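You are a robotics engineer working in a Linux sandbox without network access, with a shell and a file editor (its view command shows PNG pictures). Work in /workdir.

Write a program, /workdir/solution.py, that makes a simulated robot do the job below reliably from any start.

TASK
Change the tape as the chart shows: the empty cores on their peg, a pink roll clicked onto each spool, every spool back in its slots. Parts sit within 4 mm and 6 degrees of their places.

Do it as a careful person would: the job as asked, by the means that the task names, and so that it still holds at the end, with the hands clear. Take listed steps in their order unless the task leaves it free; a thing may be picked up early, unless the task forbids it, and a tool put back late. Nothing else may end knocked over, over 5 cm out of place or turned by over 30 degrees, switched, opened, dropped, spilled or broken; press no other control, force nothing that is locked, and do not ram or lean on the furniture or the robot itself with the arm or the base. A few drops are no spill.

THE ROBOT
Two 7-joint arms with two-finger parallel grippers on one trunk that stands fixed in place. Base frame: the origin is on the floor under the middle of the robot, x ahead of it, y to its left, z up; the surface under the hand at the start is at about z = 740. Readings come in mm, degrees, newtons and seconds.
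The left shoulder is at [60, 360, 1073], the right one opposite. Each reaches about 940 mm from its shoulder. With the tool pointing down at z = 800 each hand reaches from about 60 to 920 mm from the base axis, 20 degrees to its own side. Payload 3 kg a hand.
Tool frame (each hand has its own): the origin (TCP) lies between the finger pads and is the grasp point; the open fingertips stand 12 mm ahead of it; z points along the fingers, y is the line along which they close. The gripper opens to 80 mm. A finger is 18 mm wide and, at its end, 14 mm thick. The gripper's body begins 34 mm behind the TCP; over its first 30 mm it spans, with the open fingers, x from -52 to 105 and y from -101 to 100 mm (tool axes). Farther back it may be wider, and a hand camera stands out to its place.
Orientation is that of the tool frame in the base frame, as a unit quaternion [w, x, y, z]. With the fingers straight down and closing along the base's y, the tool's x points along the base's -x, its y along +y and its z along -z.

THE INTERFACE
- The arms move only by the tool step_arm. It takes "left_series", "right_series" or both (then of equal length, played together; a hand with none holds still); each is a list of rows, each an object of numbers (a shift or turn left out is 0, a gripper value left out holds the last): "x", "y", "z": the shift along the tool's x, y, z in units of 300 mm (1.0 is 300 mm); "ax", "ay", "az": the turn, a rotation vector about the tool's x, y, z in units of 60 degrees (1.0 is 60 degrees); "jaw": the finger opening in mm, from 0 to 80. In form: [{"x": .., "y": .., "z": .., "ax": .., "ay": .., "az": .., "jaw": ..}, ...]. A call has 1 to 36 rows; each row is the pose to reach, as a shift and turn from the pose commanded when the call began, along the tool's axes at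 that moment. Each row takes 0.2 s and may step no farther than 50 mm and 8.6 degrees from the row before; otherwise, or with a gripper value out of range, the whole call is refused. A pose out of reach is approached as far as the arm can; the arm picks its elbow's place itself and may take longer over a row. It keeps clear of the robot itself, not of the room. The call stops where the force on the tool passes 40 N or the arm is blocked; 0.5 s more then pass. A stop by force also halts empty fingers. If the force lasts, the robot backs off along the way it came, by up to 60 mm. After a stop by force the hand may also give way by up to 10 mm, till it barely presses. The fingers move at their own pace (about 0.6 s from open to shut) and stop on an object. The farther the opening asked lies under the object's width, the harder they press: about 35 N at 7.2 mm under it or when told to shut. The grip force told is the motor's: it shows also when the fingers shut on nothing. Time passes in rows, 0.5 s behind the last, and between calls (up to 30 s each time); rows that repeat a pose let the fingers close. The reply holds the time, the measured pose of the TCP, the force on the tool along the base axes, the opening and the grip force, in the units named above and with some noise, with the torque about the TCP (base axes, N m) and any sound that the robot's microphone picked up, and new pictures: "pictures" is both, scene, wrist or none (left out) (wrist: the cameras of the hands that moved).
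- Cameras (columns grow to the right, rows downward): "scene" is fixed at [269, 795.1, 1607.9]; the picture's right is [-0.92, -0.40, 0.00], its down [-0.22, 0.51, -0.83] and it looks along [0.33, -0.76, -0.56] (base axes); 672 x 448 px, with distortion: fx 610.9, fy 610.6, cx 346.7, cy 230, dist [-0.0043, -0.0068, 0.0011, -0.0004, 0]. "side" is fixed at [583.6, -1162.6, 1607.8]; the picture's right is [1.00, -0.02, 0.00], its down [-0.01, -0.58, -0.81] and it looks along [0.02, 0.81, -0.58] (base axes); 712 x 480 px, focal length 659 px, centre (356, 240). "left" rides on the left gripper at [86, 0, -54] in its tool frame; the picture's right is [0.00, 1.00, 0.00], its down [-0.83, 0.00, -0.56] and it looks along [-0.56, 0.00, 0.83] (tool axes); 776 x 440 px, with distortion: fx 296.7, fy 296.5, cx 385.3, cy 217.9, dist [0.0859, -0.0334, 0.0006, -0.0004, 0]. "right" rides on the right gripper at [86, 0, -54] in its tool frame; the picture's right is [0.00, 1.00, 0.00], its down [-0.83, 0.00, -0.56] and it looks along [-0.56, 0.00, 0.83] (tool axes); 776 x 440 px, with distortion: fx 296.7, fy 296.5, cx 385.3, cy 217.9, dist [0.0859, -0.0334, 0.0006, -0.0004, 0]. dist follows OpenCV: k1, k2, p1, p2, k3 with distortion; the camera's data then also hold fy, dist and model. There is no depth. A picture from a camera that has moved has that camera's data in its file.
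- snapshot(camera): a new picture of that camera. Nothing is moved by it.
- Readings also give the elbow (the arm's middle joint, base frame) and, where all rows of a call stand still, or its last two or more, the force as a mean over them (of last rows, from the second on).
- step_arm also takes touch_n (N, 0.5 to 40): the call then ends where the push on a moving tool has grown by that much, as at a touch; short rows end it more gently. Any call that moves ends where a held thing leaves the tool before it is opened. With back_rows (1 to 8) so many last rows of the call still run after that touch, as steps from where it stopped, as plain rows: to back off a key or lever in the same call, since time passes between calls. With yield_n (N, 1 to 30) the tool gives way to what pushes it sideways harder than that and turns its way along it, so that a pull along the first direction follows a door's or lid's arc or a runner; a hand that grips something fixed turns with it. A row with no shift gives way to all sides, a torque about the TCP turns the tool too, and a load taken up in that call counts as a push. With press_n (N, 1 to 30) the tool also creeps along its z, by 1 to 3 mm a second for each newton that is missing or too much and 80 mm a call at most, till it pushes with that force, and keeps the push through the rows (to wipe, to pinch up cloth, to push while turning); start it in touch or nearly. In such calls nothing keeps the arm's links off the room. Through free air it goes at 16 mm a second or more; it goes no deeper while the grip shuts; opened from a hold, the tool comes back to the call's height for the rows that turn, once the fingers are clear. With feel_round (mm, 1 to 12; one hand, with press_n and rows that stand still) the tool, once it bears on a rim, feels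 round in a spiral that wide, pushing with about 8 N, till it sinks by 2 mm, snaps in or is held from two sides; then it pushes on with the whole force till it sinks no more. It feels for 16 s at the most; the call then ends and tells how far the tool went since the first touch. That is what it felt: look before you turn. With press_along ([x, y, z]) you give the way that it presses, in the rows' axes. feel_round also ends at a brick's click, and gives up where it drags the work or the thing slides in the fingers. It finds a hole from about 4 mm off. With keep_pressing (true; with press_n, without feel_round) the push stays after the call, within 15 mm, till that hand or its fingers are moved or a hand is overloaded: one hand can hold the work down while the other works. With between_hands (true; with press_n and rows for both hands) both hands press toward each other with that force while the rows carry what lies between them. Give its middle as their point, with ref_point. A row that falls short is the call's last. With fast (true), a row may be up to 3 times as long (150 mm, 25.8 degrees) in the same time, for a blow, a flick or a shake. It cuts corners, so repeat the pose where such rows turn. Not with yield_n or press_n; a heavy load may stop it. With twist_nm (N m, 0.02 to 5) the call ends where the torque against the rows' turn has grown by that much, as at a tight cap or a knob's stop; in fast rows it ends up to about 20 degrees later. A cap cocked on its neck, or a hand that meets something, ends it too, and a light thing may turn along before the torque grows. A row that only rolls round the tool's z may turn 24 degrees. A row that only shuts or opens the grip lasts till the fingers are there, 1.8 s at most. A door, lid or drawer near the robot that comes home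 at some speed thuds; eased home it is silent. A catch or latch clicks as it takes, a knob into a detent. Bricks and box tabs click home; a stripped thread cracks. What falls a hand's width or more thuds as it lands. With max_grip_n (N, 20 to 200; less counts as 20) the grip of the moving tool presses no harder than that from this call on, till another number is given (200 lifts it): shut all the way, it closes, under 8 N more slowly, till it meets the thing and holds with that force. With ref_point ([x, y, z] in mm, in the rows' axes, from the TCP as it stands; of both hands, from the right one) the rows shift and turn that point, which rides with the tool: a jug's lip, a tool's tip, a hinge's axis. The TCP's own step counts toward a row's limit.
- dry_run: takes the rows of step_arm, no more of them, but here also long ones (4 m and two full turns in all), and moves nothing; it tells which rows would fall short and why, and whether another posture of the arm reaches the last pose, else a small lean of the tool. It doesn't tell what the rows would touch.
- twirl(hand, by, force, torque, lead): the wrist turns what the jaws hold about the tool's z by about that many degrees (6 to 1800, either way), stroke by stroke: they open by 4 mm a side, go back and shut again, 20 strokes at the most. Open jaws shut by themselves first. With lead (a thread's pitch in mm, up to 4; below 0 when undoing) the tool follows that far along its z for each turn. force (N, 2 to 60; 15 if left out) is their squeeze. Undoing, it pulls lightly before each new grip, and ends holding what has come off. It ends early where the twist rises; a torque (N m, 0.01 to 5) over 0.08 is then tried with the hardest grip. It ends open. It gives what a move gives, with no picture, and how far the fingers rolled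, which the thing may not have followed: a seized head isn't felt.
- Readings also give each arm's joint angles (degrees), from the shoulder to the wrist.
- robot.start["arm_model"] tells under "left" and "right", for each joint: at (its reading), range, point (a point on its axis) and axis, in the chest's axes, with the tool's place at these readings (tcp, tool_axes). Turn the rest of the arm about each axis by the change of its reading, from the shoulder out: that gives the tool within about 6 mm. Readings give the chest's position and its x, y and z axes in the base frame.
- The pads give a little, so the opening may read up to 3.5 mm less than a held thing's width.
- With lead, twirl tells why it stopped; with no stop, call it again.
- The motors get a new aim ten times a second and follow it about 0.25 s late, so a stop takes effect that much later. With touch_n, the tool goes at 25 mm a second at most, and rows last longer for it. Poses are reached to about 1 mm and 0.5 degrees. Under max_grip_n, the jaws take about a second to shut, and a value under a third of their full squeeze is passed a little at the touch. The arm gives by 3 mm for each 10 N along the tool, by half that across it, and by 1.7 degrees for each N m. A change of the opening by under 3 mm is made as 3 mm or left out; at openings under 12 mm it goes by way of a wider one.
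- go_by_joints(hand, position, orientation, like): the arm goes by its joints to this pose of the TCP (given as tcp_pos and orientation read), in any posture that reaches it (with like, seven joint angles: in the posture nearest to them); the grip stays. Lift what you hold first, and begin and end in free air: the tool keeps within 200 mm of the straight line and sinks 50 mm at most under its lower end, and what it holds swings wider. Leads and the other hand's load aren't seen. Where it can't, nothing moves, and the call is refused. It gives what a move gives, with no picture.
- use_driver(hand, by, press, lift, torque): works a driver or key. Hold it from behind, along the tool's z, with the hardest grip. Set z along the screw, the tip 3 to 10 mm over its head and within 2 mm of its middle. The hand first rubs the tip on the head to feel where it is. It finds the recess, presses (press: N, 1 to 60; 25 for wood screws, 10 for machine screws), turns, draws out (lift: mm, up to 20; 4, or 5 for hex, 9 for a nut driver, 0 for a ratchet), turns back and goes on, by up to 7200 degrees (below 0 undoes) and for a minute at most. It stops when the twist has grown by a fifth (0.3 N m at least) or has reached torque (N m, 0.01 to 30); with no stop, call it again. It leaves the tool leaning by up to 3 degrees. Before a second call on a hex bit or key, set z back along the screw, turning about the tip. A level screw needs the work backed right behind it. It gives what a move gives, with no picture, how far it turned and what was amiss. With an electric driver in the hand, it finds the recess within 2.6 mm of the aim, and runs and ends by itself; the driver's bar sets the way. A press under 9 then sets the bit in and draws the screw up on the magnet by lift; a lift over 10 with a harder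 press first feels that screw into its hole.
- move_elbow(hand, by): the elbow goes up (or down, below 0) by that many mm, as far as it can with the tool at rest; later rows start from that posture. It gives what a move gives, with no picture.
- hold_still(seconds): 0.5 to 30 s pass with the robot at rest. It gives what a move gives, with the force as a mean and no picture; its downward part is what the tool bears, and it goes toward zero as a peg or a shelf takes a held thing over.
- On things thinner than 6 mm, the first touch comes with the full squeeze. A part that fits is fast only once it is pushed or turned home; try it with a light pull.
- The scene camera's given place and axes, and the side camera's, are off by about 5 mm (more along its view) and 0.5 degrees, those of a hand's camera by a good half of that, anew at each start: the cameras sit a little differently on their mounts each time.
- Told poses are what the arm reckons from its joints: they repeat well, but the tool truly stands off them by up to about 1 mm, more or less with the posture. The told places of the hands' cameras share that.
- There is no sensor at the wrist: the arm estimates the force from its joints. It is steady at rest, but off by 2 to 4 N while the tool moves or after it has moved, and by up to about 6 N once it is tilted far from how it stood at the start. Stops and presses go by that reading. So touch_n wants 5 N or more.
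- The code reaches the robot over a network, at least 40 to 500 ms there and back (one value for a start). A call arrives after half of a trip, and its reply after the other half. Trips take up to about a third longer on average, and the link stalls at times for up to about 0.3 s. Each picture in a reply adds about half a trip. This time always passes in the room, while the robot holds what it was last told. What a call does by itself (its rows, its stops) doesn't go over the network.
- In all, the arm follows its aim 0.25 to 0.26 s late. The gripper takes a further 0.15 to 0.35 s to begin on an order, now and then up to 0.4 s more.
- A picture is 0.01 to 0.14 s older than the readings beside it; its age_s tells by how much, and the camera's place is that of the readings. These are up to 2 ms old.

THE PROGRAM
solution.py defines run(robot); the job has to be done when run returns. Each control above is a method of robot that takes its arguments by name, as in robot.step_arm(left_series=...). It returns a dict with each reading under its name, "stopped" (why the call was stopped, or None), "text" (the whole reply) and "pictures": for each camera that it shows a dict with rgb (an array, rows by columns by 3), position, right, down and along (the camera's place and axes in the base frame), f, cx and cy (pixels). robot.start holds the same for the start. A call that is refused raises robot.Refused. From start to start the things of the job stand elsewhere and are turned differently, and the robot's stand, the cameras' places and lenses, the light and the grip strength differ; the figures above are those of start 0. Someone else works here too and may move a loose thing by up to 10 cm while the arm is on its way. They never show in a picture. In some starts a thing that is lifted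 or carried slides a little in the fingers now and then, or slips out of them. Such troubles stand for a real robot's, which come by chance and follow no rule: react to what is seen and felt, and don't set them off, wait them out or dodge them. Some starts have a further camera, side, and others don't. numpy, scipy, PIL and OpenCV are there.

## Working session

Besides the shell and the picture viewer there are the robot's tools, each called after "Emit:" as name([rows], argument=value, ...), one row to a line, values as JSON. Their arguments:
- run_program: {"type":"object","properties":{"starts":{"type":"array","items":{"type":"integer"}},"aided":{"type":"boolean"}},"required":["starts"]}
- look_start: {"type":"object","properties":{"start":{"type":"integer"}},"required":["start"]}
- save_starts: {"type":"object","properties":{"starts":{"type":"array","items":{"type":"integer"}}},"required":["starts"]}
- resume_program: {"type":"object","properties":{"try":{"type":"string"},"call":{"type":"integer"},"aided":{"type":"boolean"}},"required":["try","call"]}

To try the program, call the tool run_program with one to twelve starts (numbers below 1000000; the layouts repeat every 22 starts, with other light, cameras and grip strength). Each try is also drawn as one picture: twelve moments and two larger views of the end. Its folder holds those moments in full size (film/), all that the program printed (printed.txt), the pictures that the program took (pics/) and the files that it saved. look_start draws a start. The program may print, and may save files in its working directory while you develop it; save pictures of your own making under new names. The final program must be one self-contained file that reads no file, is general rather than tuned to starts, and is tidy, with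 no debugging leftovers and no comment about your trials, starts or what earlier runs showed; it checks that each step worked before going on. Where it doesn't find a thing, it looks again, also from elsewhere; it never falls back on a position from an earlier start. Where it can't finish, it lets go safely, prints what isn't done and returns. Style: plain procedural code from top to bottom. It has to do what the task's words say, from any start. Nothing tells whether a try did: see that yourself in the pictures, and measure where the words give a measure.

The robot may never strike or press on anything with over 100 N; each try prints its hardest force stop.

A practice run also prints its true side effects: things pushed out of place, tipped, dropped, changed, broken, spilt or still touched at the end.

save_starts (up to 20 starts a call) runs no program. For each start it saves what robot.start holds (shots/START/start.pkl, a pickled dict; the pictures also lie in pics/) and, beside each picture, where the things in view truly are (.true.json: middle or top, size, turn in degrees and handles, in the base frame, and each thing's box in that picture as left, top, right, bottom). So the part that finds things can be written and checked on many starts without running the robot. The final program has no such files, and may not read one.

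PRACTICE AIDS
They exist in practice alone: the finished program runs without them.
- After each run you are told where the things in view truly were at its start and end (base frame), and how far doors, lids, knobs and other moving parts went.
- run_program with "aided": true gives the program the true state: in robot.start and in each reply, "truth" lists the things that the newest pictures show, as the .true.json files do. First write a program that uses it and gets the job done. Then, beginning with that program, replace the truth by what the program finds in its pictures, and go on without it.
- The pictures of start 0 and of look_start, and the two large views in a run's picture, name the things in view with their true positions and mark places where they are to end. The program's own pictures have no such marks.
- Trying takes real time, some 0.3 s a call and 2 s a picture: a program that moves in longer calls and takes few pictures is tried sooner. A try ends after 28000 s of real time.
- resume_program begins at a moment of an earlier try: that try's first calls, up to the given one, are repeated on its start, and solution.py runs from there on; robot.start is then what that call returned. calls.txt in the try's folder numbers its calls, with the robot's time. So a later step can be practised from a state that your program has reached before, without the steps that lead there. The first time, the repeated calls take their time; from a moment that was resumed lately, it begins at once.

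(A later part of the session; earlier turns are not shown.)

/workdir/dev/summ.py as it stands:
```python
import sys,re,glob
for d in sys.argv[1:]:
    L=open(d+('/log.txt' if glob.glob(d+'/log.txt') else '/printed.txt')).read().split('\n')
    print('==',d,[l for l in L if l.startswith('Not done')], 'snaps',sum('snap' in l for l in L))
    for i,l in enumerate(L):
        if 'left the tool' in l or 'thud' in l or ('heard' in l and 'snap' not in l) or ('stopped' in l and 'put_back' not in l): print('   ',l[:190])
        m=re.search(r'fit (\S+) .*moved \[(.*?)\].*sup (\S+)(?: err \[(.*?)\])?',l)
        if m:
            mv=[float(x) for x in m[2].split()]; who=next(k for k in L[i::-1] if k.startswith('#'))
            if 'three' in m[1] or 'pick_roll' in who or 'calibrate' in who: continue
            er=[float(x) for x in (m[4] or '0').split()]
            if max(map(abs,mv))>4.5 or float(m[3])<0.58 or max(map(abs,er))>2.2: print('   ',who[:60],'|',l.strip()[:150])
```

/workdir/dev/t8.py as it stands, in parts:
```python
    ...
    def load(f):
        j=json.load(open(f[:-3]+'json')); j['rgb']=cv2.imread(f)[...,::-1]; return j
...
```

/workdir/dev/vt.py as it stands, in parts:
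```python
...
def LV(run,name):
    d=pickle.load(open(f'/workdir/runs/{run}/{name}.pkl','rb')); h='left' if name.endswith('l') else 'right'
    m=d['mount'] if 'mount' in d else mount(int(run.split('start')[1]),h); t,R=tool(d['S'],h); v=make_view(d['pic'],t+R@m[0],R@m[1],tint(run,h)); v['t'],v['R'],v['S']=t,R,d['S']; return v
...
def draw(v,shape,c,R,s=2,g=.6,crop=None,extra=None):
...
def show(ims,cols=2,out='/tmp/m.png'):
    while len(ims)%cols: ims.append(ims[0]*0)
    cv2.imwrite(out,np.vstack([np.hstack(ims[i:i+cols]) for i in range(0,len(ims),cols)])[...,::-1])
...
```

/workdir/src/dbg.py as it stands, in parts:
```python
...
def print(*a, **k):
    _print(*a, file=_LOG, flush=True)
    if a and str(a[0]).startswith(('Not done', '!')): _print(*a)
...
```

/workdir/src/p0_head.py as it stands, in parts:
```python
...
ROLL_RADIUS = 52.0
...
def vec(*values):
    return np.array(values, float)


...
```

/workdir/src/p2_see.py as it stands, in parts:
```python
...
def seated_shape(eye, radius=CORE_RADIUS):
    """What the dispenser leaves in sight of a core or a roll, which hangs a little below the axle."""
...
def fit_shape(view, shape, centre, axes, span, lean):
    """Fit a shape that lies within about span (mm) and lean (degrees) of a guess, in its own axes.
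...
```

Emit:
run_program(starts=[300,301,302,303,304,305,306,307,308,309,310], aided=true)

```text
start 300: the program ran to its end; ended at 421 s after 279 calls; force stops 0; side effects: none; picture: runs/028_start300/film.png
truly, at the start (base frame, mm): tape spool middle [708.0, 78.0, 825.0], turned 155.0 degrees; empty core middle [708.0, 78.0, 824.0], turned 108.0 degrees; tape spool middle [708.0, 0.0, 825.0], turned 155.0 degrees; empty core middle [708.0, 0.0, 824.0], turned 108.0 degrees; tape spool middle [708.0, -78.0, 825.0], turned 156.0 degrees; empty core middle [708.0, -78.0, 824.0], turned 108.0 degrees; pink tape roll middle [644.0, -218.0, 752.0], turned -165.0 degrees; pink tape roll middle [837.0, -292.0, 752.0], turned 152.0 degrees; pink tape roll middle [687.0, -381.0, 752.0], turned -7.0 degrees; wide tape dispenser middle [676.0, 61.0, 797.0], turned -90.0 degrees; coupler ring middle [656.0, 360.0, 748.0], turned -90.0 degrees; gold icing tip middle [756.0, 375.0, 767.0], turned -90.0 degrees; coupler ring middle [656.0, 420.0, 748.0], turned -90.0 degrees; silver icing tip middle [756.0, 425.0, 767.0], turned -90.0 degrees; coupler ring middle [656.0, 480.0, 748.0], turned -90.0 degrees; nozzle stand middle [756.0, 425.0, 751.0], turned -90.0 degrees
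truly, at the end (base frame, mm): tape spool middle [708.0, 77.0, 825.0], turned 180.0 degrees; empty core middle [677.0, 193.0, 814.0], turned 90.0 degrees; tape spool middle [708.0, 1.0, 825.0], turned 1.0 degrees; empty core middle [673.0, 195.0, 790.0], turned 88.0 degrees; tape spool middle [708.0, -79.0, 825.0], turned 180.0 degrees; empty core middle [677.0, 195.0, 766.0], turned 90.0 degrees; pink tape roll middle [708.0, 1.0, 825.0], turned -179.0 degrees; pink tape roll middle [708.0, 77.0, 825.0], turned 0.0 degrees; pink tape roll middle [708.0, -79.0, 825.0], turned 180.0 degrees; coupler ring middle [656.0, 360.0, 748.0], turned -90.0 degrees; gold icing tip middle [756.0, 375.0, 767.0], turned -90.0 degrees; coupler ring middle [656.0, 420.0, 748.0], turned -90.0 degrees; silver icing tip middle [756.0, 425.0, 767.0], turned -90.0 degrees; wide tape dispenser middle [676.0, 61.0, 797.0], turned -90.0 degrees; nozzle stand middle [756.0, 425.0, 751.0], turned -90.0 degrees; coupler ring middle [656.0, 480.0, 748.0], turned -90.0 degrees

start 301: the program ran to its end; ended at 513 s after 292 calls; force stops 0; side effects: none; picture: runs/028_start301/film.png
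truly, at the start (base frame, mm): tape spool middle [708.0, 78.0, 825.0], turned 155.0 degrees; empty core middle [708.0, 78.0, 824.0], turned 108.0 degrees; tape spool middle [708.0, 0.0, 825.0], turned 155.0 degrees; empty core middle [708.0, 0.0, 824.0], turned 108.0 degrees; tape spool middle [708.0, -78.0, 825.0], turned 156.0 degrees; empty core middle [708.0, -78.0, 824.0], turned 108.0 degrees; pink tape roll middle [606.0, -216.0, 752.0], turned -90.0 degrees; pink tape roll middle [800.0, -219.0, 752.0], turned -94.0 degrees; pink tape roll middle [780.0, -345.0, 752.0], turned -1.0 degrees; wide tape dispenser middle [676.0, 61.0, 797.0], turned -90.0 degrees; coupler ring middle [656.0, 360.0, 748.0], turned -90.0 degrees; gold icing tip middle [756.0, 375.0, 767.0], turned -90.0 degrees; tape chart middle [966.0, 115.0, 873.0], turned -92.0 degrees; coupler ring middle [656.0, 420.0, 748.0], turned -90.0 degrees; silver icing tip middle [756.0, 425.0, 767.0], turned -90.0 degrees; nozzle stand middle [756.0, 425.0, 751.0], turned -90.0 degrees
truly, at the end (base frame, mm): tape spool middle [708.0, 79.0, 825.0], turned 0.0 degrees; empty core middle [676.0, 192.0, 814.0], turned 85.0 degrees; tape spool middle [709.0, -1.0, 825.0], turned 180.0 degrees; empty core middle [678.0, 196.0, 790.0], turned 83.0 degrees; tape spool middle [708.0, -77.0, 825.0], turned -1.0 degrees; empty core middle [675.0, 197.0, 766.0], turned 99.0 degrees; pink tape roll middle [708.0, -77.0, 825.0], turned 179.0 degrees; pink tape roll middle [708.0, 79.0, 825.0], turned 180.0 degrees; pink tape roll middle [709.0, -1.0, 825.0], turned 180.0 degrees; coupler ring middle [656.0, 360.0, 748.0], turned -90.0 degrees; gold icing tip middle [756.0, 375.0, 767.0], turned -90.0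 degrees; coupler ring middle [656.0, 420.0, 748.0], turned -90.0 degrees; silver icing tip middle [756.0, 425.0, 767.0], turned -90.0 degrees; wide tape dispenser middle [676.0, 62.0, 797.0], turned -90.0 degrees; nozzle stand middle [756.0, 425.0, 751.0], turned -90.0 degrees; coupler ring middle [656.0, 480.0, 748.0], turned -90.0 degrees

start 302: the program ran to its end; ended at 505 s after 295 calls; force stops 0; side effects: none; picture: runs/028_start302/film.png
truly, at the start (base frame, mm): tape spool middle [708.0, 28.0, 825.0], turned 155.0 degrees; empty core middle [708.0, 28.0, 824.0], turned 108.0 degrees; tape spool middle [708.0, -50.0, 825.0], turned 155.0 degrees; empty core middle [708.0, -50.0, 824.0], turned 108.0 degrees; tape spool middle [708.0, -128.0, 825.0], turned 156.0 degrees; empty core middle [708.0, -128.0, 824.0], turned 108.0 degrees; pink tape roll middle [626.0, -275.0, 752.0], turned -91.0 degrees; pink tape roll middle [769.0, -280.0, 752.0], turned -80.0 degrees; pink tape roll middle [603.0, -414.0, 752.0], turned 154.0 degrees; wide tape dispenser middle [676.0, 11.0, 797.0], turned -90.0 degrees; coupler ring middle [656.0, 310.0, 748.0], turned -90.0 degrees; coupler ring middle [656.0, 370.0, 748.0], turned -90.0 degrees; gold icing tip middle [756.0, 325.0, 767.0], turned -90.0 degrees; silver icing tip middle [756.0, 375.0, 767.0], turned -90.0 degrees; coupler ring middle [656.0, 430.0, 748.0], turned -90.0 degrees; nozzle stand middle [756.0, 375.0, 751.0], turned -90.0 degrees
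truly, at the end (base frame, mm): tape spool middle [708.0, 26.0, 825.0], turned 0.0 degrees; empty core middle [676.0, 142.0, 814.0], turned 94.0 degrees; tape spool middle [708.0, -51.0, 825.0], turned 0.0 degrees; empty core middle [676.0, 148.0, 790.0], turned 108.0 degrees; tape spool middle [708.0, -129.0, 825.0], turned 0.0 degrees; empty core middle [677.0, 148.0, 766.0], turned 83.0 degrees; pink tape roll middle [708.0, -129.0, 825.0], turned 180.0 degrees; pink tape roll middle [708.0, 26.0, 825.0], turned 180.0 degrees; pink tape roll middle [708.0, -51.0, 825.0], turned 0.0 degrees; wide tape dispenser middle [676.0, 12.0, 797.0], turned -90.0 degrees; tape chart middle [978.0, -25.0, 873.0], turned -89.0 degrees; bucket lid middle [753.0, -756.0, 1038.0], turned 0.0 degrees

start 303: the program ran to its end; ended at 430 s after 279 calls; force stops 0; side effects: none; picture: runs/028_start303/film.png
truly, at the start (base frame, mm): tape spool middle [708.0, 78.0, 825.0], turned 155.0 degrees; empty core middle [708.0, 78.0, 824.0], turned 108.0 degrees; tape spool middle [708.0, 0.0, 825.0], turned 155.0 degrees; empty core middle [708.0, 0.0, 824.0], turned 108.0 degrees; tape spool middle [708.0, -78.0, 825.0], turned 156.0 degrees; empty core middle [708.0, -78.0, 824.0], turned 108.0 degrees; pink tape roll middle [591.0, -211.0, 752.0], turned -82.0 degrees; pink tape roll middle [733.0, -213.0, 752.0], turned -107.0 degrees; pink tape roll middle [659.0, -363.0, 752.0], turned -95.0 degrees; wide tape dispenser middle [676.0, 61.0, 797.0], turned -90.0 degrees; coupler ring middle [656.0, 360.0, 748.0], turned -90.0 degrees; gold icing tip middle [756.0, 375.0, 767.0], turned -90.0 degrees; coupler ring middle [656.0, 420.0, 748.0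], turned -90.0 degrees; silver icing tip middle [756.0, 425.0, 767.0], turned -90.0 degrees; tape chart middle [952.0, -51.0, 873.0], turned -91.0 degrees; nozzle stand middle [756.0, 425.0, 751.0], turned -90.0 degrees
truly, at the end (base frame, mm): tape spool middle [707.0, 79.0, 825.0], turned 0.0 degrees; empty core middle [675.0, 194.0, 814.0], turned 86.0 degrees; tape spool middle [707.0, 0.0, 825.0], turned 0.0 degrees; empty core middle [673.0, 195.0, 790.0], turned 97.0 degrees; tape spool middle [708.0, -77.0, 825.0], turned 179.0 degrees; empty core middle [676.0, 198.0, 766.0], turned 87.0 degrees; pink tape roll middle [707.0, 0.0, 825.0], turned 180.0 degrees; pink tape roll middle [708.0, -77.0, 825.0], turned 180.0 degrees; pink tape roll middle [707.0, 79.0, 825.0], turned 180.0 degrees; coupler ring middle [656.0, 360.0, 748.0], turned -90.0 degrees; gold icing tip middle [756.0, 375.0, 767.0], turned -90.0 degrees; coupler ring middle [656.0, 420.0, 748.0], turned -90.0 degrees; silver icing tip middle [756.0, 425.0, 767.0], turned -90.0 degrees; wide tape dispenser middle [676.0, 62.0, 797.0], turned -90.0 degrees; nozzle stand middle [756.0, 425.0, 751.0], turned -90.0 degrees; coupler ring middle [656.0, 480.0, 748.0], turned -90.0 degrees

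start 304: the program ran to its end; ended at 426 s after 279 calls; force stops 0; side effects: none; picture: runs/028_start304/film.png
truly, at the start (base frame, mm): tape spool middle [708.0, 78.0, 825.0], turned 155.0 degrees; empty core middle [708.0, 78.0, 824.0], turned 108.0 degrees; tape spool middle [708.0, 0.0, 825.0], turned 155.0 degrees; empty core middle [708.0, 0.0, 824.0], turned 108.0 degrees; tape spool middle [708.0, -78.0, 825.0], turned 156.0 degrees; empty core middle [708.0, -78.0, 824.0], turned 108.0 degrees; pink tape roll middle [580.0, -219.0, 752.0], turned -91.0 degrees; pink tape roll middle [831.0, -281.0, 752.0], turned 157.0 degrees; pink tape roll middle [611.0, -360.0, 752.0], turned -163.0 degrees; wide tape dispenser middle [676.0, 61.0, 797.0], turned -90.0 degrees; coupler ring middle [656.0, 360.0, 748.0], turned -90.0 degrees; coupler ring middle [656.0, 420.0, 748.0], turned -90.0 degrees; gold icing tip middle [756.0, 375.0, 767.0], turned -90.0 degrees; silver icing tip middle [756.0, 425.0, 767.0], turned -90.0 degrees; coupler ring middle [656.0, 480.0, 748.0], turned -90.0 degrees; nozzle stand middle [756.0, 425.0, 751.0], turned -90.0 degrees
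truly, at the end (base frame, mm): tape spool middle [708.0, 77.0, 825.0], turned 0.0 degrees; empty core middle [674.0, 193.0, 814.0], turned 87.0 degrees; tape spool middle [707.0, 0.0, 825.0], turned 0.0 degrees; empty core middle [679.0, 197.0, 790.0], turned 76.0 degrees; tape spool middle [707.0, -79.0, 825.0], turned 0.0 degrees; empty core middle [678.0, 195.0, 766.0], turned 80.0 degrees; pink tape roll middle [707.0, 0.0, 825.0], turned 180.0 degrees; pink tape roll middle [708.0, 77.0, 825.0], turned 0.0 degrees; pink tape roll middle [707.0, -79.0, 825.0], turned -180.0 degrees; coupler ring middle [656.0, 360.0, 748.0], turned -90.0 degrees; gold icing tip middle [756.0, 375.0, 767.0], turned -90.0 degrees; coupler ring middle [656.0, 420.0, 748.0], turned -90.0 degrees; silver icing tip middle [756.0, 425.0, 767.0], turned -90.0 degrees; wide tape dispenser middle [676.0, 62.0, 797.0], turned -90.0 degrees; nozzle stand middle [756.0, 425.0, 751.0], turned -90.0 degrees; coupler ring middle [656.0, 480.0, 748.0], turned -90.0 degrees

start 305: the program ran to its end; ended at 460 s after 280 calls; force stops 0; side effects: none; picture: runs/028_start305/film.png
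truly, at the start (base frame, mm): tape spool middle [708.0, 78.0, 825.0], turned 155.0 degrees; empty core middle [708.0, 78.0, 824.0], turned 108.0 degrees; tape spool middle [708.0, 0.0, 825.0], turned 155.0 degrees; empty core middle [708.0, 0.0, 824.0], turned 108.0 degrees; tape spool middle [708.0, -78.0, 825.0], turned 156.0 degrees; empty core middle [708.0, -78.0, 824.0], turned 108.0 degrees; pink tape roll middle [593.0, -209.0, 752.0], turned -98.0 degrees; pink tape roll middle [836.0, -279.0, 752.0], turned 139.0 degrees; pink tape roll middle [649.0, -365.0, 752.0], turned -81.0 degrees; wide tape dispenser middle [676.0, 61.0, 797.0], turned -90.0 degrees; coupler ring middle [656.0, 360.0, 748.0], turned -90.0 degrees
truly, at the end (base frame, mm): tape spool middle [707.0, 77.0, 825.0], turned 0.0 degrees; empty core middle [675.0, 193.0, 814.0], turned 95.0 degrees; tape spool middle [708.0, -1.0, 825.0], turned 180.0 degrees; empty core middle [676.0, 198.0, 790.0], turned 103.0 degrees; tape spool middle [707.0, -78.0, 825.0], turned 0.0 degrees; empty core middle [679.0, 195.0, 766.0], turned 76.0 degrees; pink tape roll middle [707.0, -78.0, 825.0], turned 180.0 degrees; pink tape roll middle [707.0, 77.0, 825.0], turned 0.0 degrees; pink tape roll middle [708.0, -1.0, 825.0], turned 180.0 degrees; coupler ring middle [656.0, 360.0, 748.0], turned -90.0 degrees; gold icing tip middle [756.0, 375.0, 767.0], turned -90.0 degrees; coupler ring middle [656.0, 420.0, 748.0], turned -90.0 degrees; silver icing tip middle [756.0, 425.0, 767.0], turned -90.0 degrees; wide tape dispenser middle [676.0, 62.0, 797.0], turned -90.0 degrees; nozzle stand middle [756.0, 425.0, 751.0], turned -90.0 degrees; coupler ring middle [656.0, 480.0, 748.0], turned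 -90.0 degrees

start 306: the program ran to its end; ended at 438 s after 287 calls; force stops 0; side effects: none; picture: runs/028_start306/film.png
truly, at the start (base frame, mm): tape spool middle [708.0, 78.0, 825.0], turned 155.0 degrees; empty core middle [708.0, 78.0, 824.0], turned 108.0 degrees; tape spool middle [708.0, 0.0, 825.0], turned 155.0 degrees; empty core middle [708.0, 0.0, 824.0], turned 108.0 degrees; tape spool middle [708.0, -78.0, 825.0], turned 156.0 degrees; empty core middle [708.0, -78.0, 824.0], turned 108.0 degrees; pink tape roll middle [614.0, -233.0, 752.0], turned -73.0 degrees; pink tape roll middle [746.0, -216.0, 752.0], turned -90.0 degrees; pink tape roll middle [772.0, -379.0, 752.0], turned 177.0 degrees; wide tape dispenser middle [676.0, 61.0, 797.0], turned -90.0 degrees; coupler ring middle [656.0, 360.0, 748.0], turned -90.0 degrees; gold icing tip middle [756.0, 375.0, 767.0], turned -90.0 degrees; coupler ring middle [656.0, 420.0, 748.0], turned -90.0 degrees; silver icing tip middle [756.0, 425.0, 767.0], turned -90.0 degrees; nozzle stand middle [756.0, 425.0, 751.0], turned -90.0 degrees; black icing tip middle [756.0, 475.0, 767.0], turned -90.0 degrees
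truly, at the end (base frame, mm): tape spool middle [708.0, 77.0, 825.0], turned 179.0 degrees; empty core middle [678.0, 193.0, 814.0], turned 90.0 degrees; tape spool middle [707.0, -1.0, 825.0], turned 0.0 degrees; empty core middle [675.0, 198.0, 790.0], turned 79.0 degrees; tape spool middle [708.0, -79.0, 825.0], turned 180.0 degrees; empty core middle [677.0, 196.0, 766.0], turned 85.0 degrees; pink tape roll middle [708.0, -79.0, 825.0], turned 180.0 degrees; pink tape roll middle [708.0, 77.0, 825.0], turned 179.0 degrees; pink tape roll middle [707.0, -1.0, 825.0], turned -179.0 degrees; coupler ring middle [656.0, 360.0, 748.0], turned -90.0 degrees; gold icing tip middle [756.0, 375.0, 767.0], turned -90.0 degrees; coupler ring middle [656.0, 420.0, 748.0], turned -90.0 degrees; silver icing tip middle [756.0, 425.0, 767.0], turned -90.0 degrees; wide tape dispenser middle [676.0, 62.0, 797.0], turned -90.0 degrees; nozzle stand middle [756.0, 425.0, 751.0], turned -90.0 degrees; coupler ring middle [656.0, 480.0, 748.0], turned -90.0 degrees

start 307: the program ran to its end; ended at 469 s after 281 calls; force stops 0; side effects: none; picture: runs/028_start307/film.png
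truly, at the start (base frame, mm): tape spool middle [708.0, 78.0, 825.0], turned 155.0 degrees; empty core middle [708.0, 78.0, 824.0], turned 108.0 degrees; tape spool middle [708.0, 0.0, 825.0], turned 155.0 degrees; empty core middle [708.0, 0.0, 824.0], turned 108.0 degrees; tape spool middle [708.0, -78.0, 825.0], turned 156.0 degrees; empty core middle [708.0, -78.0, 824.0], turned 108.0 degrees; pink tape roll middle [618.0, -228.0, 752.0], turned -81.0 degrees; pink tape roll middle [792.0, -216.0, 752.0], turned -111.0 degrees; pink tape roll middle [766.0, -369.0, 752.0], turned -170.0 degrees; wide tape dispenser middle [676.0, 61.0, 797.0], turned -90.0 degrees; coupler ring middle [656.0, 360.0, 748.0], turned -90.0 degrees; bucket lid middle [753.0, -706.0, 1038.0], turned 0.0 degrees; gold icing tip middle [756.0, 375.0, 767.0], turned -90.0 degrees; coupler ring middle [656.0, 420.0, 748.0], turned -90.0 degrees; red bucket middle [753.0, -706.0, 888.0], turned 0.0 degrees; tape chart middle [944.0, 90.0, 873.0], turned -100.0 degrees
truly, at the end (base frame, mm): tape spool middle [709.0, 76.0, 825.0], turned 180.0 degrees; empty core middle [674.0, 192.0, 814.0], turned 89.0 degrees; tape spool middle [708.0, -1.0, 825.0], turned -180.0 degrees; empty core middle [679.0, 195.0, 790.0], turned 84.0 degrees; tape spool middle [707.0, -80.0, 825.0], turned 0.0 degrees; empty core middle [674.0, 194.0, 766.0], turned 107.0 degrees; pink tape roll middle [707.0, -80.0, 825.0], turned 180.0 degrees; pink tape roll middle [709.0, 76.0, 825.0], turned 180.0 degrees; pink tape roll middle [708.0, -1.0, 825.0], turned 0.0 degrees; coupler ring middle [656.0, 360.0, 748.0], turned -90.0 degrees; gold icing tip middle [756.0, 375.0, 767.0], turned -90.0 degrees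; coupler ring middle [656.0, 420.0, 748.0], turned -90.0 degrees; silver icing tip middle [756.0, 425.0, 767.0], turned -90.0 degrees; wide tape dispenser middle [676.0, 62.0, 797.0], turned -90.0 degrees; nozzle stand middle [756.0, 425.0, 751.0], turned -90.0 degrees; black icing tip middle [756.0, 475.0, 767.0], turned -90.0 degrees

start 308: the program ran to its end; ended at 172 s after 110 calls; force stops 0; side effects: none; picture: runs/028_start308/film.png
truly, at the start (base frame, mm): tape spool middle [708.0, 78.0, 825.0], turned 155.0 degrees; empty core middle [708.0, 78.0, 824.0], turned 108.0 degrees; tape spool middle [708.0, 0.0, 825.0], turned 155.0 degrees; empty core middle [708.0, 0.0, 824.0], turned 108.0 degrees; tape spool middle [708.0, -78.0, 825.0], turned 156.0 degrees; empty core middle [708.0, -78.0, 824.0], turned 108.0 degrees; pink tape roll middle [607.0, -237.0, 752.0], turned -7.0 degrees; pink tape roll middle [764.0, -230.0, 752.0], turned 43.0 degrees; pink tape roll middle [589.0, -372.0, 752.0], turned 175.0 degrees; wide tape dispenser middle [676.0, 61.0, 797.0], turned -90.0 degrees; coupler ring middle [656.0, 360.0, 748.0], turned -90.0 degrees; gold icing tip middle [756.0, 375.0, 767.0], turned -90.0 degrees; coupler ring middle [656.0, 420.0, 748.0], turned -90.0 degrees; silver icing tip middle [756.0, 425.0, 767.0], turned -90.0 degrees; nozzle stand middle [756.0, 425.0, 751.0], turned -90.0 degrees; black icing tip middle [756.0, 475.0, 767.0], turned -90.0 degrees
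truly, at the end (base frame, mm): tape spool middle [709.0, 78.0, 825.0], turned -180.0 degrees; empty core middle [709.0, 78.0, 824.0], turned 180.0 degrees; tape spool middle [709.0, 0.0, 825.0], turned -180.0 degrees; empty core middle [709.0, 0.0, 824.0], turned 180.0 degrees; tape spool middle [708.0, -77.0, 825.0], turned 178.0 degrees; empty core middle [678.0, 195.0, 766.0], turned 103.0 degrees; pink tape roll middle [607.0, -237.0, 752.0], turned -7.0 degrees; pink tape roll middle [764.0, -230.0, 752.0], turned 43.0 degrees; pink tape roll middle [708.0, -77.0, 825.0], turned -2.0 degrees; coupler ring middle [656.0, 360.0, 748.0], turned -90.0 degrees; coupler ring middle [656.0, 420.0, 748.0], turned -90.0 degrees; gold icing tip middle [756.0, 375.0, 767.0], turned -90.0 degrees; coupler ring middle [656.0, 480.0, 748.0], turned -90.0 degrees; silver icing tip middle [756.0, 425.0, 767.0], turned -90.0 degrees; nozzle stand middle [756.0, 425.0, 751.0], turned -90.0 degrees; wide tape dispenser middle [676.0, 62.0, 797.0], turned -90.0 degrees
Not done: the tape of 3 of the 3 spools is not changed, as the spool does not lie in its slots.

start 309: the program ran to its end; ended at 405 s after 279 calls; force stops 0; side effects: none; picture: runs/028_start309/film.png
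truly, at the start (base frame, mm): tape spool middle [708.0, 78.0, 825.0], turned 155.0 degrees; empty core middle [708.0, 78.0, 824.0], turned 108.0 degrees; tape spool middle [708.0, 0.0, 825.0], turned 155.0 degrees; empty core middle [708.0, 0.0, 824.0], turned 108.0 degrees; tape spool middle [708.0, -78.0, 825.0], turned 156.0 degrees; empty core middle [708.0, -78.0, 824.0], turned 108.0 degrees; pink tape roll middle [584.0, -236.0, 752.0], turned -86.0 degrees; pink tape roll middle [791.0, -207.0, 752.0], turned -81.0 degrees; pink tape roll middle [759.0, -351.0, 752.0], turned 64.0 degrees; wide tape dispenser middle [676.0, 61.0, 797.0], turned -90.0 degrees; coupler ring middle [656.0, 360.0, 748.0], turned -90.0 degrees; coupler ring middle [656.0, 420.0, 748.0], turned -90.0 degrees; gold icing tip middle [756.0, 375.0, 767.0], turned -90.0 degrees; coupler ring middle [656.0, 480.0, 748.0], turned -90.0 degrees; silver icing tip middle [756.0, 425.0, 767.0], turned -90.0 degrees; bucket lid middle [753.0, -706.0, 1038.0], turned 0.0 degrees
truly, at the end (base frame, mm): tape spool middle [707.0, 77.0, 825.0], turned 0.0 degrees; empty core middle [677.0, 193.0, 814.0], turned 93.0 degrees; tape spool middle [707.0, 1.0, 825.0], turned 0.0 degrees; empty core middle [676.0, 195.0, 790.0], turned 102.0 degrees; tape spool middle [708.0, -77.0, 825.0], turned 179.0 degrees; empty core middle [677.0, 198.0, 766.0], turned 91.0 degrees; pink tape roll middle [707.0, 1.0, 825.0], turned 180.0 degrees; pink tape roll middle [707.0, 77.0, 825.0], turned 180.0 degrees; pink tape roll middle [708.0, -77.0, 825.0], turned -1.0 degrees; coupler ring middle [656.0, 360.0, 748.0], turned -90.0 degrees; gold icing tip middle [756.0, 375.0, 767.0], turned -90.0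 degrees; coupler ring middle [656.0, 420.0, 748.0], turned -90.0 degrees; silver icing tip middle [756.0, 425.0, 767.0], turned -90.0 degrees; wide tape dispenser middle [676.0, 62.0, 797.0], turned -90.0 degrees; nozzle stand middle [756.0, 425.0, 751.0], turned -90.0 degrees; black icing tip middle [756.0, 475.0, 767.0], turned -90.0 degrees

start 310: the program ran to its end; ended at 512 s after 280 calls; force stops 0; side effects: none; picture: runs/028_start310/film.png
truly, at the start (base frame, mm): tape spool middle [708.0, 78.0, 825.0], turned 155.0 degrees; empty core middle [708.0, 78.0, 824.0], turned 108.0 degrees; tape spool middle [708.0, 0.0, 825.0], turned 155.0 degrees; empty core middle [708.0, 0.0, 824.0], turned 108.0 degrees; tape spool middle [708.0, -78.0, 825.0], turned 156.0 degrees; empty core middle [708.0, -78.0, 824.0], turned 108.0 degrees; pink tape roll middle [627.0, -219.0, 752.0], turned -89.0 degrees; pink tape roll middle [786.0, -215.0, 752.0], turned 17.0 degrees; pink tape roll middle [723.0, -377.0, 752.0], turned 105.0 degrees; wide tape dispenser middle [676.0, 61.0, 797.0], turned -90.0 degrees; coupler ring middle [656.0, 360.0, 748.0], turned -90.0 degrees; gold icing tip middle [756.0, 375.0, 767.0], turned -90.0 degrees
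truly, at the end (base frame, mm): tape spool middle [707.0, 79.0, 825.0], turned 0.0 degrees; empty core middle [677.0, 193.0, 814.0], turned 82.0 degrees; tape spool middle [708.0, -2.0, 825.0], turned -180.0 degrees; empty core middle [676.0, 198.0, 790.0], turned 92.0 degrees; tape spool middle [708.0, -78.0, 825.0], turned 180.0 degrees; empty core middle [676.0, 192.0, 766.0], turned 90.0 degrees; pink tape roll middle [708.0, -2.0, 825.0], turned -180.0 degrees; pink tape roll middle [707.0, 79.0, 825.0], turned 0.0 degrees; pink tape roll middle [708.0, -78.0, 825.0], turned 0.0 degrees; coupler ring middle [656.0, 360.0, 748.0], turned -90.0 degrees; coupler ring middle [656.0, 420.0, 748.0], turned -90.0 degrees; silver icing tip middle [756.0, 425.0, 767.0], turned -90.0 degrees; wide tape dispenser middle [676.0, 62.0, 797.0], turned -90.0 degrees; nozzle stand middle [756.0, 425.0, 751.0], turned -90.0 degrees; coupler ring middle [656.0, 480.0, 748.0], turned -90.0 degrees; black icing tip middle [756.0, 475.0, 767.0], turned -90.0 degrees
```

```bash
cd /workdir; grep -n "put_back" -A1 runs/028_start308/log.txt | cut -c1-220 | sed 's/ q \[[^]]*\]//' | tail -32; cat dev/v.py; cat dev/vt.py
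```

```text
129:#91 140 r put_back/move [708.9 -78.2 949.1] F [-0.3, -0.6, 1.2] w 25.7 
130:#92 141 look v025_r put_back/loaded_spool_in_right/look spool [709, -79, 909] t89 | roll [709, -79, 909] t89 
131-      fit roll_shape [708.9 -79.3 908.8] moved [ 0.4  0.1 -0.4] lean [ 0.3 -0.4] sup 0.83 err [-0.1 -0.3 -0.2]
132:#93 143 r put_back/carry/move [707.7 -77.5 929.2] F [-0.7, -0.7, 1.3] w 25.7 
133:#94 145 r put_back/carry/move [708.5 -78.  888.3] F [-1.1, -0.5, 2.0] w 25.7 
134:#95 148 r put_back/carry/move [708.7 -77.6 864.7] F [-0.8, -0.4, 1.8] w 25.7 ["stopped in row 11 (right hand): the force on the tool changed by as much as was asked; the commanded pose n
135:#96 149 r put_back/grip [708.6 -77.5 864.6] F [-0.5, 0.1, 1.5] w 47.7 
136:#97 151 r put_back/shift_by/move [707.5 -77.1 949.6] F [-1.1, -0.7, 0.3] w 47.7 
137:#98 152 look v026_r put_back/look spool [709, 78, 825] t90 | core [709, 78, 824] t90 | spool [709, 0, 825] t90 | core [709, 0, 824] t90 | spool [708, -77, 825] t90 | roll [708, -77, 825] t90 | dispenser [676, 62, 797
138-      fit <lambda> [700.7 -78.2 830.1] moved [-7.9 -0.1  5.5] lean [-0.9 -0.9] sup 0.63 err [-7.3 -1.2  5.1]
139:#99 154 r put_back/shift_by/move [707.5 -77.1 964.3] F [0.2, 0.0, 1.3] w 47.7 
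140:#100 154 look v027_r put_back/look  
141-      fit <lambda> [700.6 -77.6 832.8] moved [-7.9  0.6  8.3] lean [-0.6  0.1] sup 0.67 err [-7.4 -0.6  7.8]
142:#101 156 r put_back/shift_by/move [707.6 -77.  979.9] F [0.5, -2.5, 1.2] w 47.7 
143:#102 157 look v028_r put_back/look  
144-      fit <lambda> [701.  -77.5 830.4] moved [-7.6  0.6  5.8] lean [-0.8 -0.2] sup 0.67 err [-7.  -0.5  5.4]
--
148:    put_back(bay)
149-    ~~~~~~~~^^^^^
150:  File "solution.py", line 937, in put_back
151-    raise Trouble('the spool does not lie in its slots')
import sys; sys.path.insert(0,'/workdir/dev')
from vt import *
run=sys.argv[1]; ims=[]
for n in sys.argv[2:]:
    r=run
    if '/' in n: r,n=n.split('/')
    d=pickle.load(open(f'/workdir/runs/{r}/{n}.pkl','rb')); ims.append((255*(np.asarray(d['pic']['rgb'])/255.)**.75).astype(np.uint8))
show(ims,2)
import pickle,time,glob,json,sys
exec(''.join(open('/workdir/src/'+f).read() for f in ('p0_head.py','p1_move.py','p2_see.py','p3_job.py')))
np.set_printoptions(precision=2,suppress=True,linewidth=170)
CR=np.array([[0,-.8271,-.562],[1,0,0],[0,-.562,.8271]]); CP=np.array([86.,0,-54])
def calib(pic,w):
    v=make_view(pic,CP,CR); o=pads_outline(w)
    c,R,s=fit_shape(v,lambda e:o,np.zeros(3),np.eye(3),vec(10,9,10),vec(.15,.15,.15))
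    return (CP-c)@R,R.T@CR,s
def tool(S,h):
    w,x,y,z=S[h+'_orientation']; return np.array(S[h+'_tcp_pos']),Rotation.from_quat([x,y,z,w]).as_matrix()
MM={}
def mount(s,h):
    if (s,h) not in MM:
        st=pickle.load(open(f'/workdir/shots/{s}/start.pkl','rb')); MM[s,h]=calib(st['pictures'][h],st[h+'_gripper_width'])
    return MM[s,h]
TT={}
def tint(run,h):
    if (run,h) not in TT:
        f=glob.glob(f'/workdir/runs/{run}/v00[12]_{h[0]}.pkl')
        d=pickle.load(open(f[0],'rb')); m=calib(d['pic'],80); TT[run,h]=finger_tint(make_view(d['pic'],m[0],m[1]),np.zeros(3),np.eye(3),80)
    return TT[run,h]
def LV(run,name):
    d=pickle.load(open(f'/workdir/runs/{run}/{name}.pkl','rb')); h='left' if name.endswith('l') else 'right'
    m=d['mount'] if 'mount' in d else mount(int(run.split('start')[1]),h); t,R=tool(d['S'],h); v=make_view(d['pic'],t+R@m[0],R@m[1],tint(run,h)); v['t'],v['R'],v['S']=t,R,d['S']; return v
def SV(s,h):
    st=pickle.load(open(f'/workdir/shots/{s}/start.pkl','rb')); m=mount(s,h); t,R=tool(st,h); v=make_view(st['pictures'][h],t+R@m[0],R@m[1]); return make_view(st['pictures'][h],t+R@m[0],R@m[1],finger_tint(v,t,R,80))
def draw(v,shape,c,R,s=2,g=.6,crop=None,extra=None):
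    im=cv2.resize((255*(np.clip(v['rgb'],0,255)/255.)**g).astype(np.uint8),None,fx=s,fy=s,interpolation=cv2.INTER_CUBIC)
    _,px,n=place_outline(v,shape,c,R); o,f=nearest_edges(v,px,n,2)
    for u,oo,ff in zip(px,o,f): cv2.circle(im,tuple(int(q) for q in (u+.5)*s-.5),1,(0,255,0) if ff and abs(oo)<1 else (255,0,0),-1)
    if extra is not None:
        for u in project(v,extra): cv2.circle(im,tuple(int(q) for q in (u+.5)*s-.5),1,(0,255,255),-1)
    if crop:
        m=((px.min(0)+px.max(0))/2*s).astype(int); im=np.pad(im,((crop,crop),(crop,crop),(0,0)))[m[1]+crop//2:m[1]+crop//2+crop,m[0]+crop//2:m[0]+crop//2+crop]
    return im
def show(ims,cols=2,out='/tmp/m.png'):
    while len(ims)%cols: ims.append(ims[0]*0)
    cv2.imwrite(out,np.vstack([np.hstack(ims[i:i+cols]) for i in range(0,len(ims),cols)])[...,::-1])
def tr(v,kind,p):
    L=[vec(*t['centre']) for t in v['S'].get('truth',[]) if kind in t['name']]
    return min(L,key=lambda q:np.linalg.norm(q-p)) if L else p*np.nan
```

```bash
cd /workdir; python3 dev/summ.py runs/028* | grep -v "press_home/look\|heard: thud" | cut -c1-220 | head -70
```

```text
== runs/028_start300 [] snaps 3
== runs/028_start301 [] snaps 3
    #144 250 r pick_roll/shift_by/move [ 736.  -344.   800.8] F [-2.5, 0.9, 0.8] w 0.0 q [-6, 44, 8, 96, -8, 40, -84] ['stopped in row 5 (right hand): the held thing left the tool; the commanded
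== runs/028_start302 [] snaps 3
    #72 122 look v022_l roll_is_within/roll_and_hub/look spool [ | fit roll_behind_spool_shape [650.8 -84.6 999.8] moved [ 0.3 -4.6 -0.5] lean [ 0.2 -2.2] sup 0.91 err [ 0.8 -0.6  0.8]
== runs/028_start303 [] snaps 3
== runs/028_start304 [] snaps 3
    #17 27 look v006_l fetch_spool/pass_to_left/look spool [648, | fit flange_shape [647.8 -18.9 989. ] moved [ -2.7   1.3 -10.7] lean [-0.4 -0.1] sup 0.89 err [-0.2  1.1 -1. ]
== runs/028_start305 [] snaps 3
    #60 102 look v018_r slide_roll_on/roll_in_right/look   | fit roll_shape [ 650.   -97.7 1000.5] moved [0.6 5.9 0.7] lean [0.1 0. ] sup 0.79 err [ 0.   0.3 -0.5]
== runs/028_start306 [] snaps 3
== runs/028_start307 [] snaps 3
    #151 253 look v040_r slide_roll_on/roll_in_right/look   | fit roll_shape [ 651.   -98.1 1001.5] moved [0.2 5.3 0.7] lean [0.1 0. ] sup 0.79 err [-0.   0.9 -0.5]
== runs/028_start308 ['Not done: the tape of 3 of the 3 spools is not changed, as the spool does not lie in its slots.'] snaps 1
    #98 152 look v026_r put_back/look spool [709, 78, 825] t90 | | fit <lambda> [700.7 -78.2 830.1] moved [-7.9 -0.1  5.5] lean [-0.9 -0.9] sup 0.63 err [-7.3 -1.2  5.1]
    #100 154 look v027_r put_back/look   | fit <lambda> [700.6 -77.6 832.8] moved [-7.9  0.6  8.3] lean [-0.6  0.1] sup 0.67 err [-7.4 -0.6  7.8]
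    #102 157 look v028_r put_back/look   | fit <lambda> [701.  -77.5 830.4] moved [-7.6  0.6  5.8] lean [-0.8 -0.2] sup 0.67 err [-7.  -0.5  5.4]
== runs/028_start309 [] snaps 3
== runs/028_start310 [] snaps 3
```

```bash
cd /workdir/dev; cat > /tmp/t1.py <<'E'
import sys; sys.path.insert(0,'/workdir/dev')
from vt import *
run='028_start308'; ims=[]
F=pickle.load(open(f'/workdir/runs/{run}/fits.pkl','rb'))
sh=lambda e: seated_shape(e,ROLL_RADIUS)
for n in (26,28):
    v=LV(run,'v%03d_r'%n); f=[f for f in F if f['n']==n][0]
    ims.append(draw(v,sh,*f['r'][:2],s=3,crop=700))
    r=fit_shape(v,sh,f['c'],f['a'],vec(2,2,2),vec(1,1,0)); print(r[0],r[2])
    ims.append(draw(v,sh,*r[:2],s=3,crop=700))
show(ims)
E
python3 /tmp/t1.py
```

```text
[708.15 -77.44 826.22] 0.9767441860465116
[708.3  -77.3  826.41] 0.9772727272727273
```

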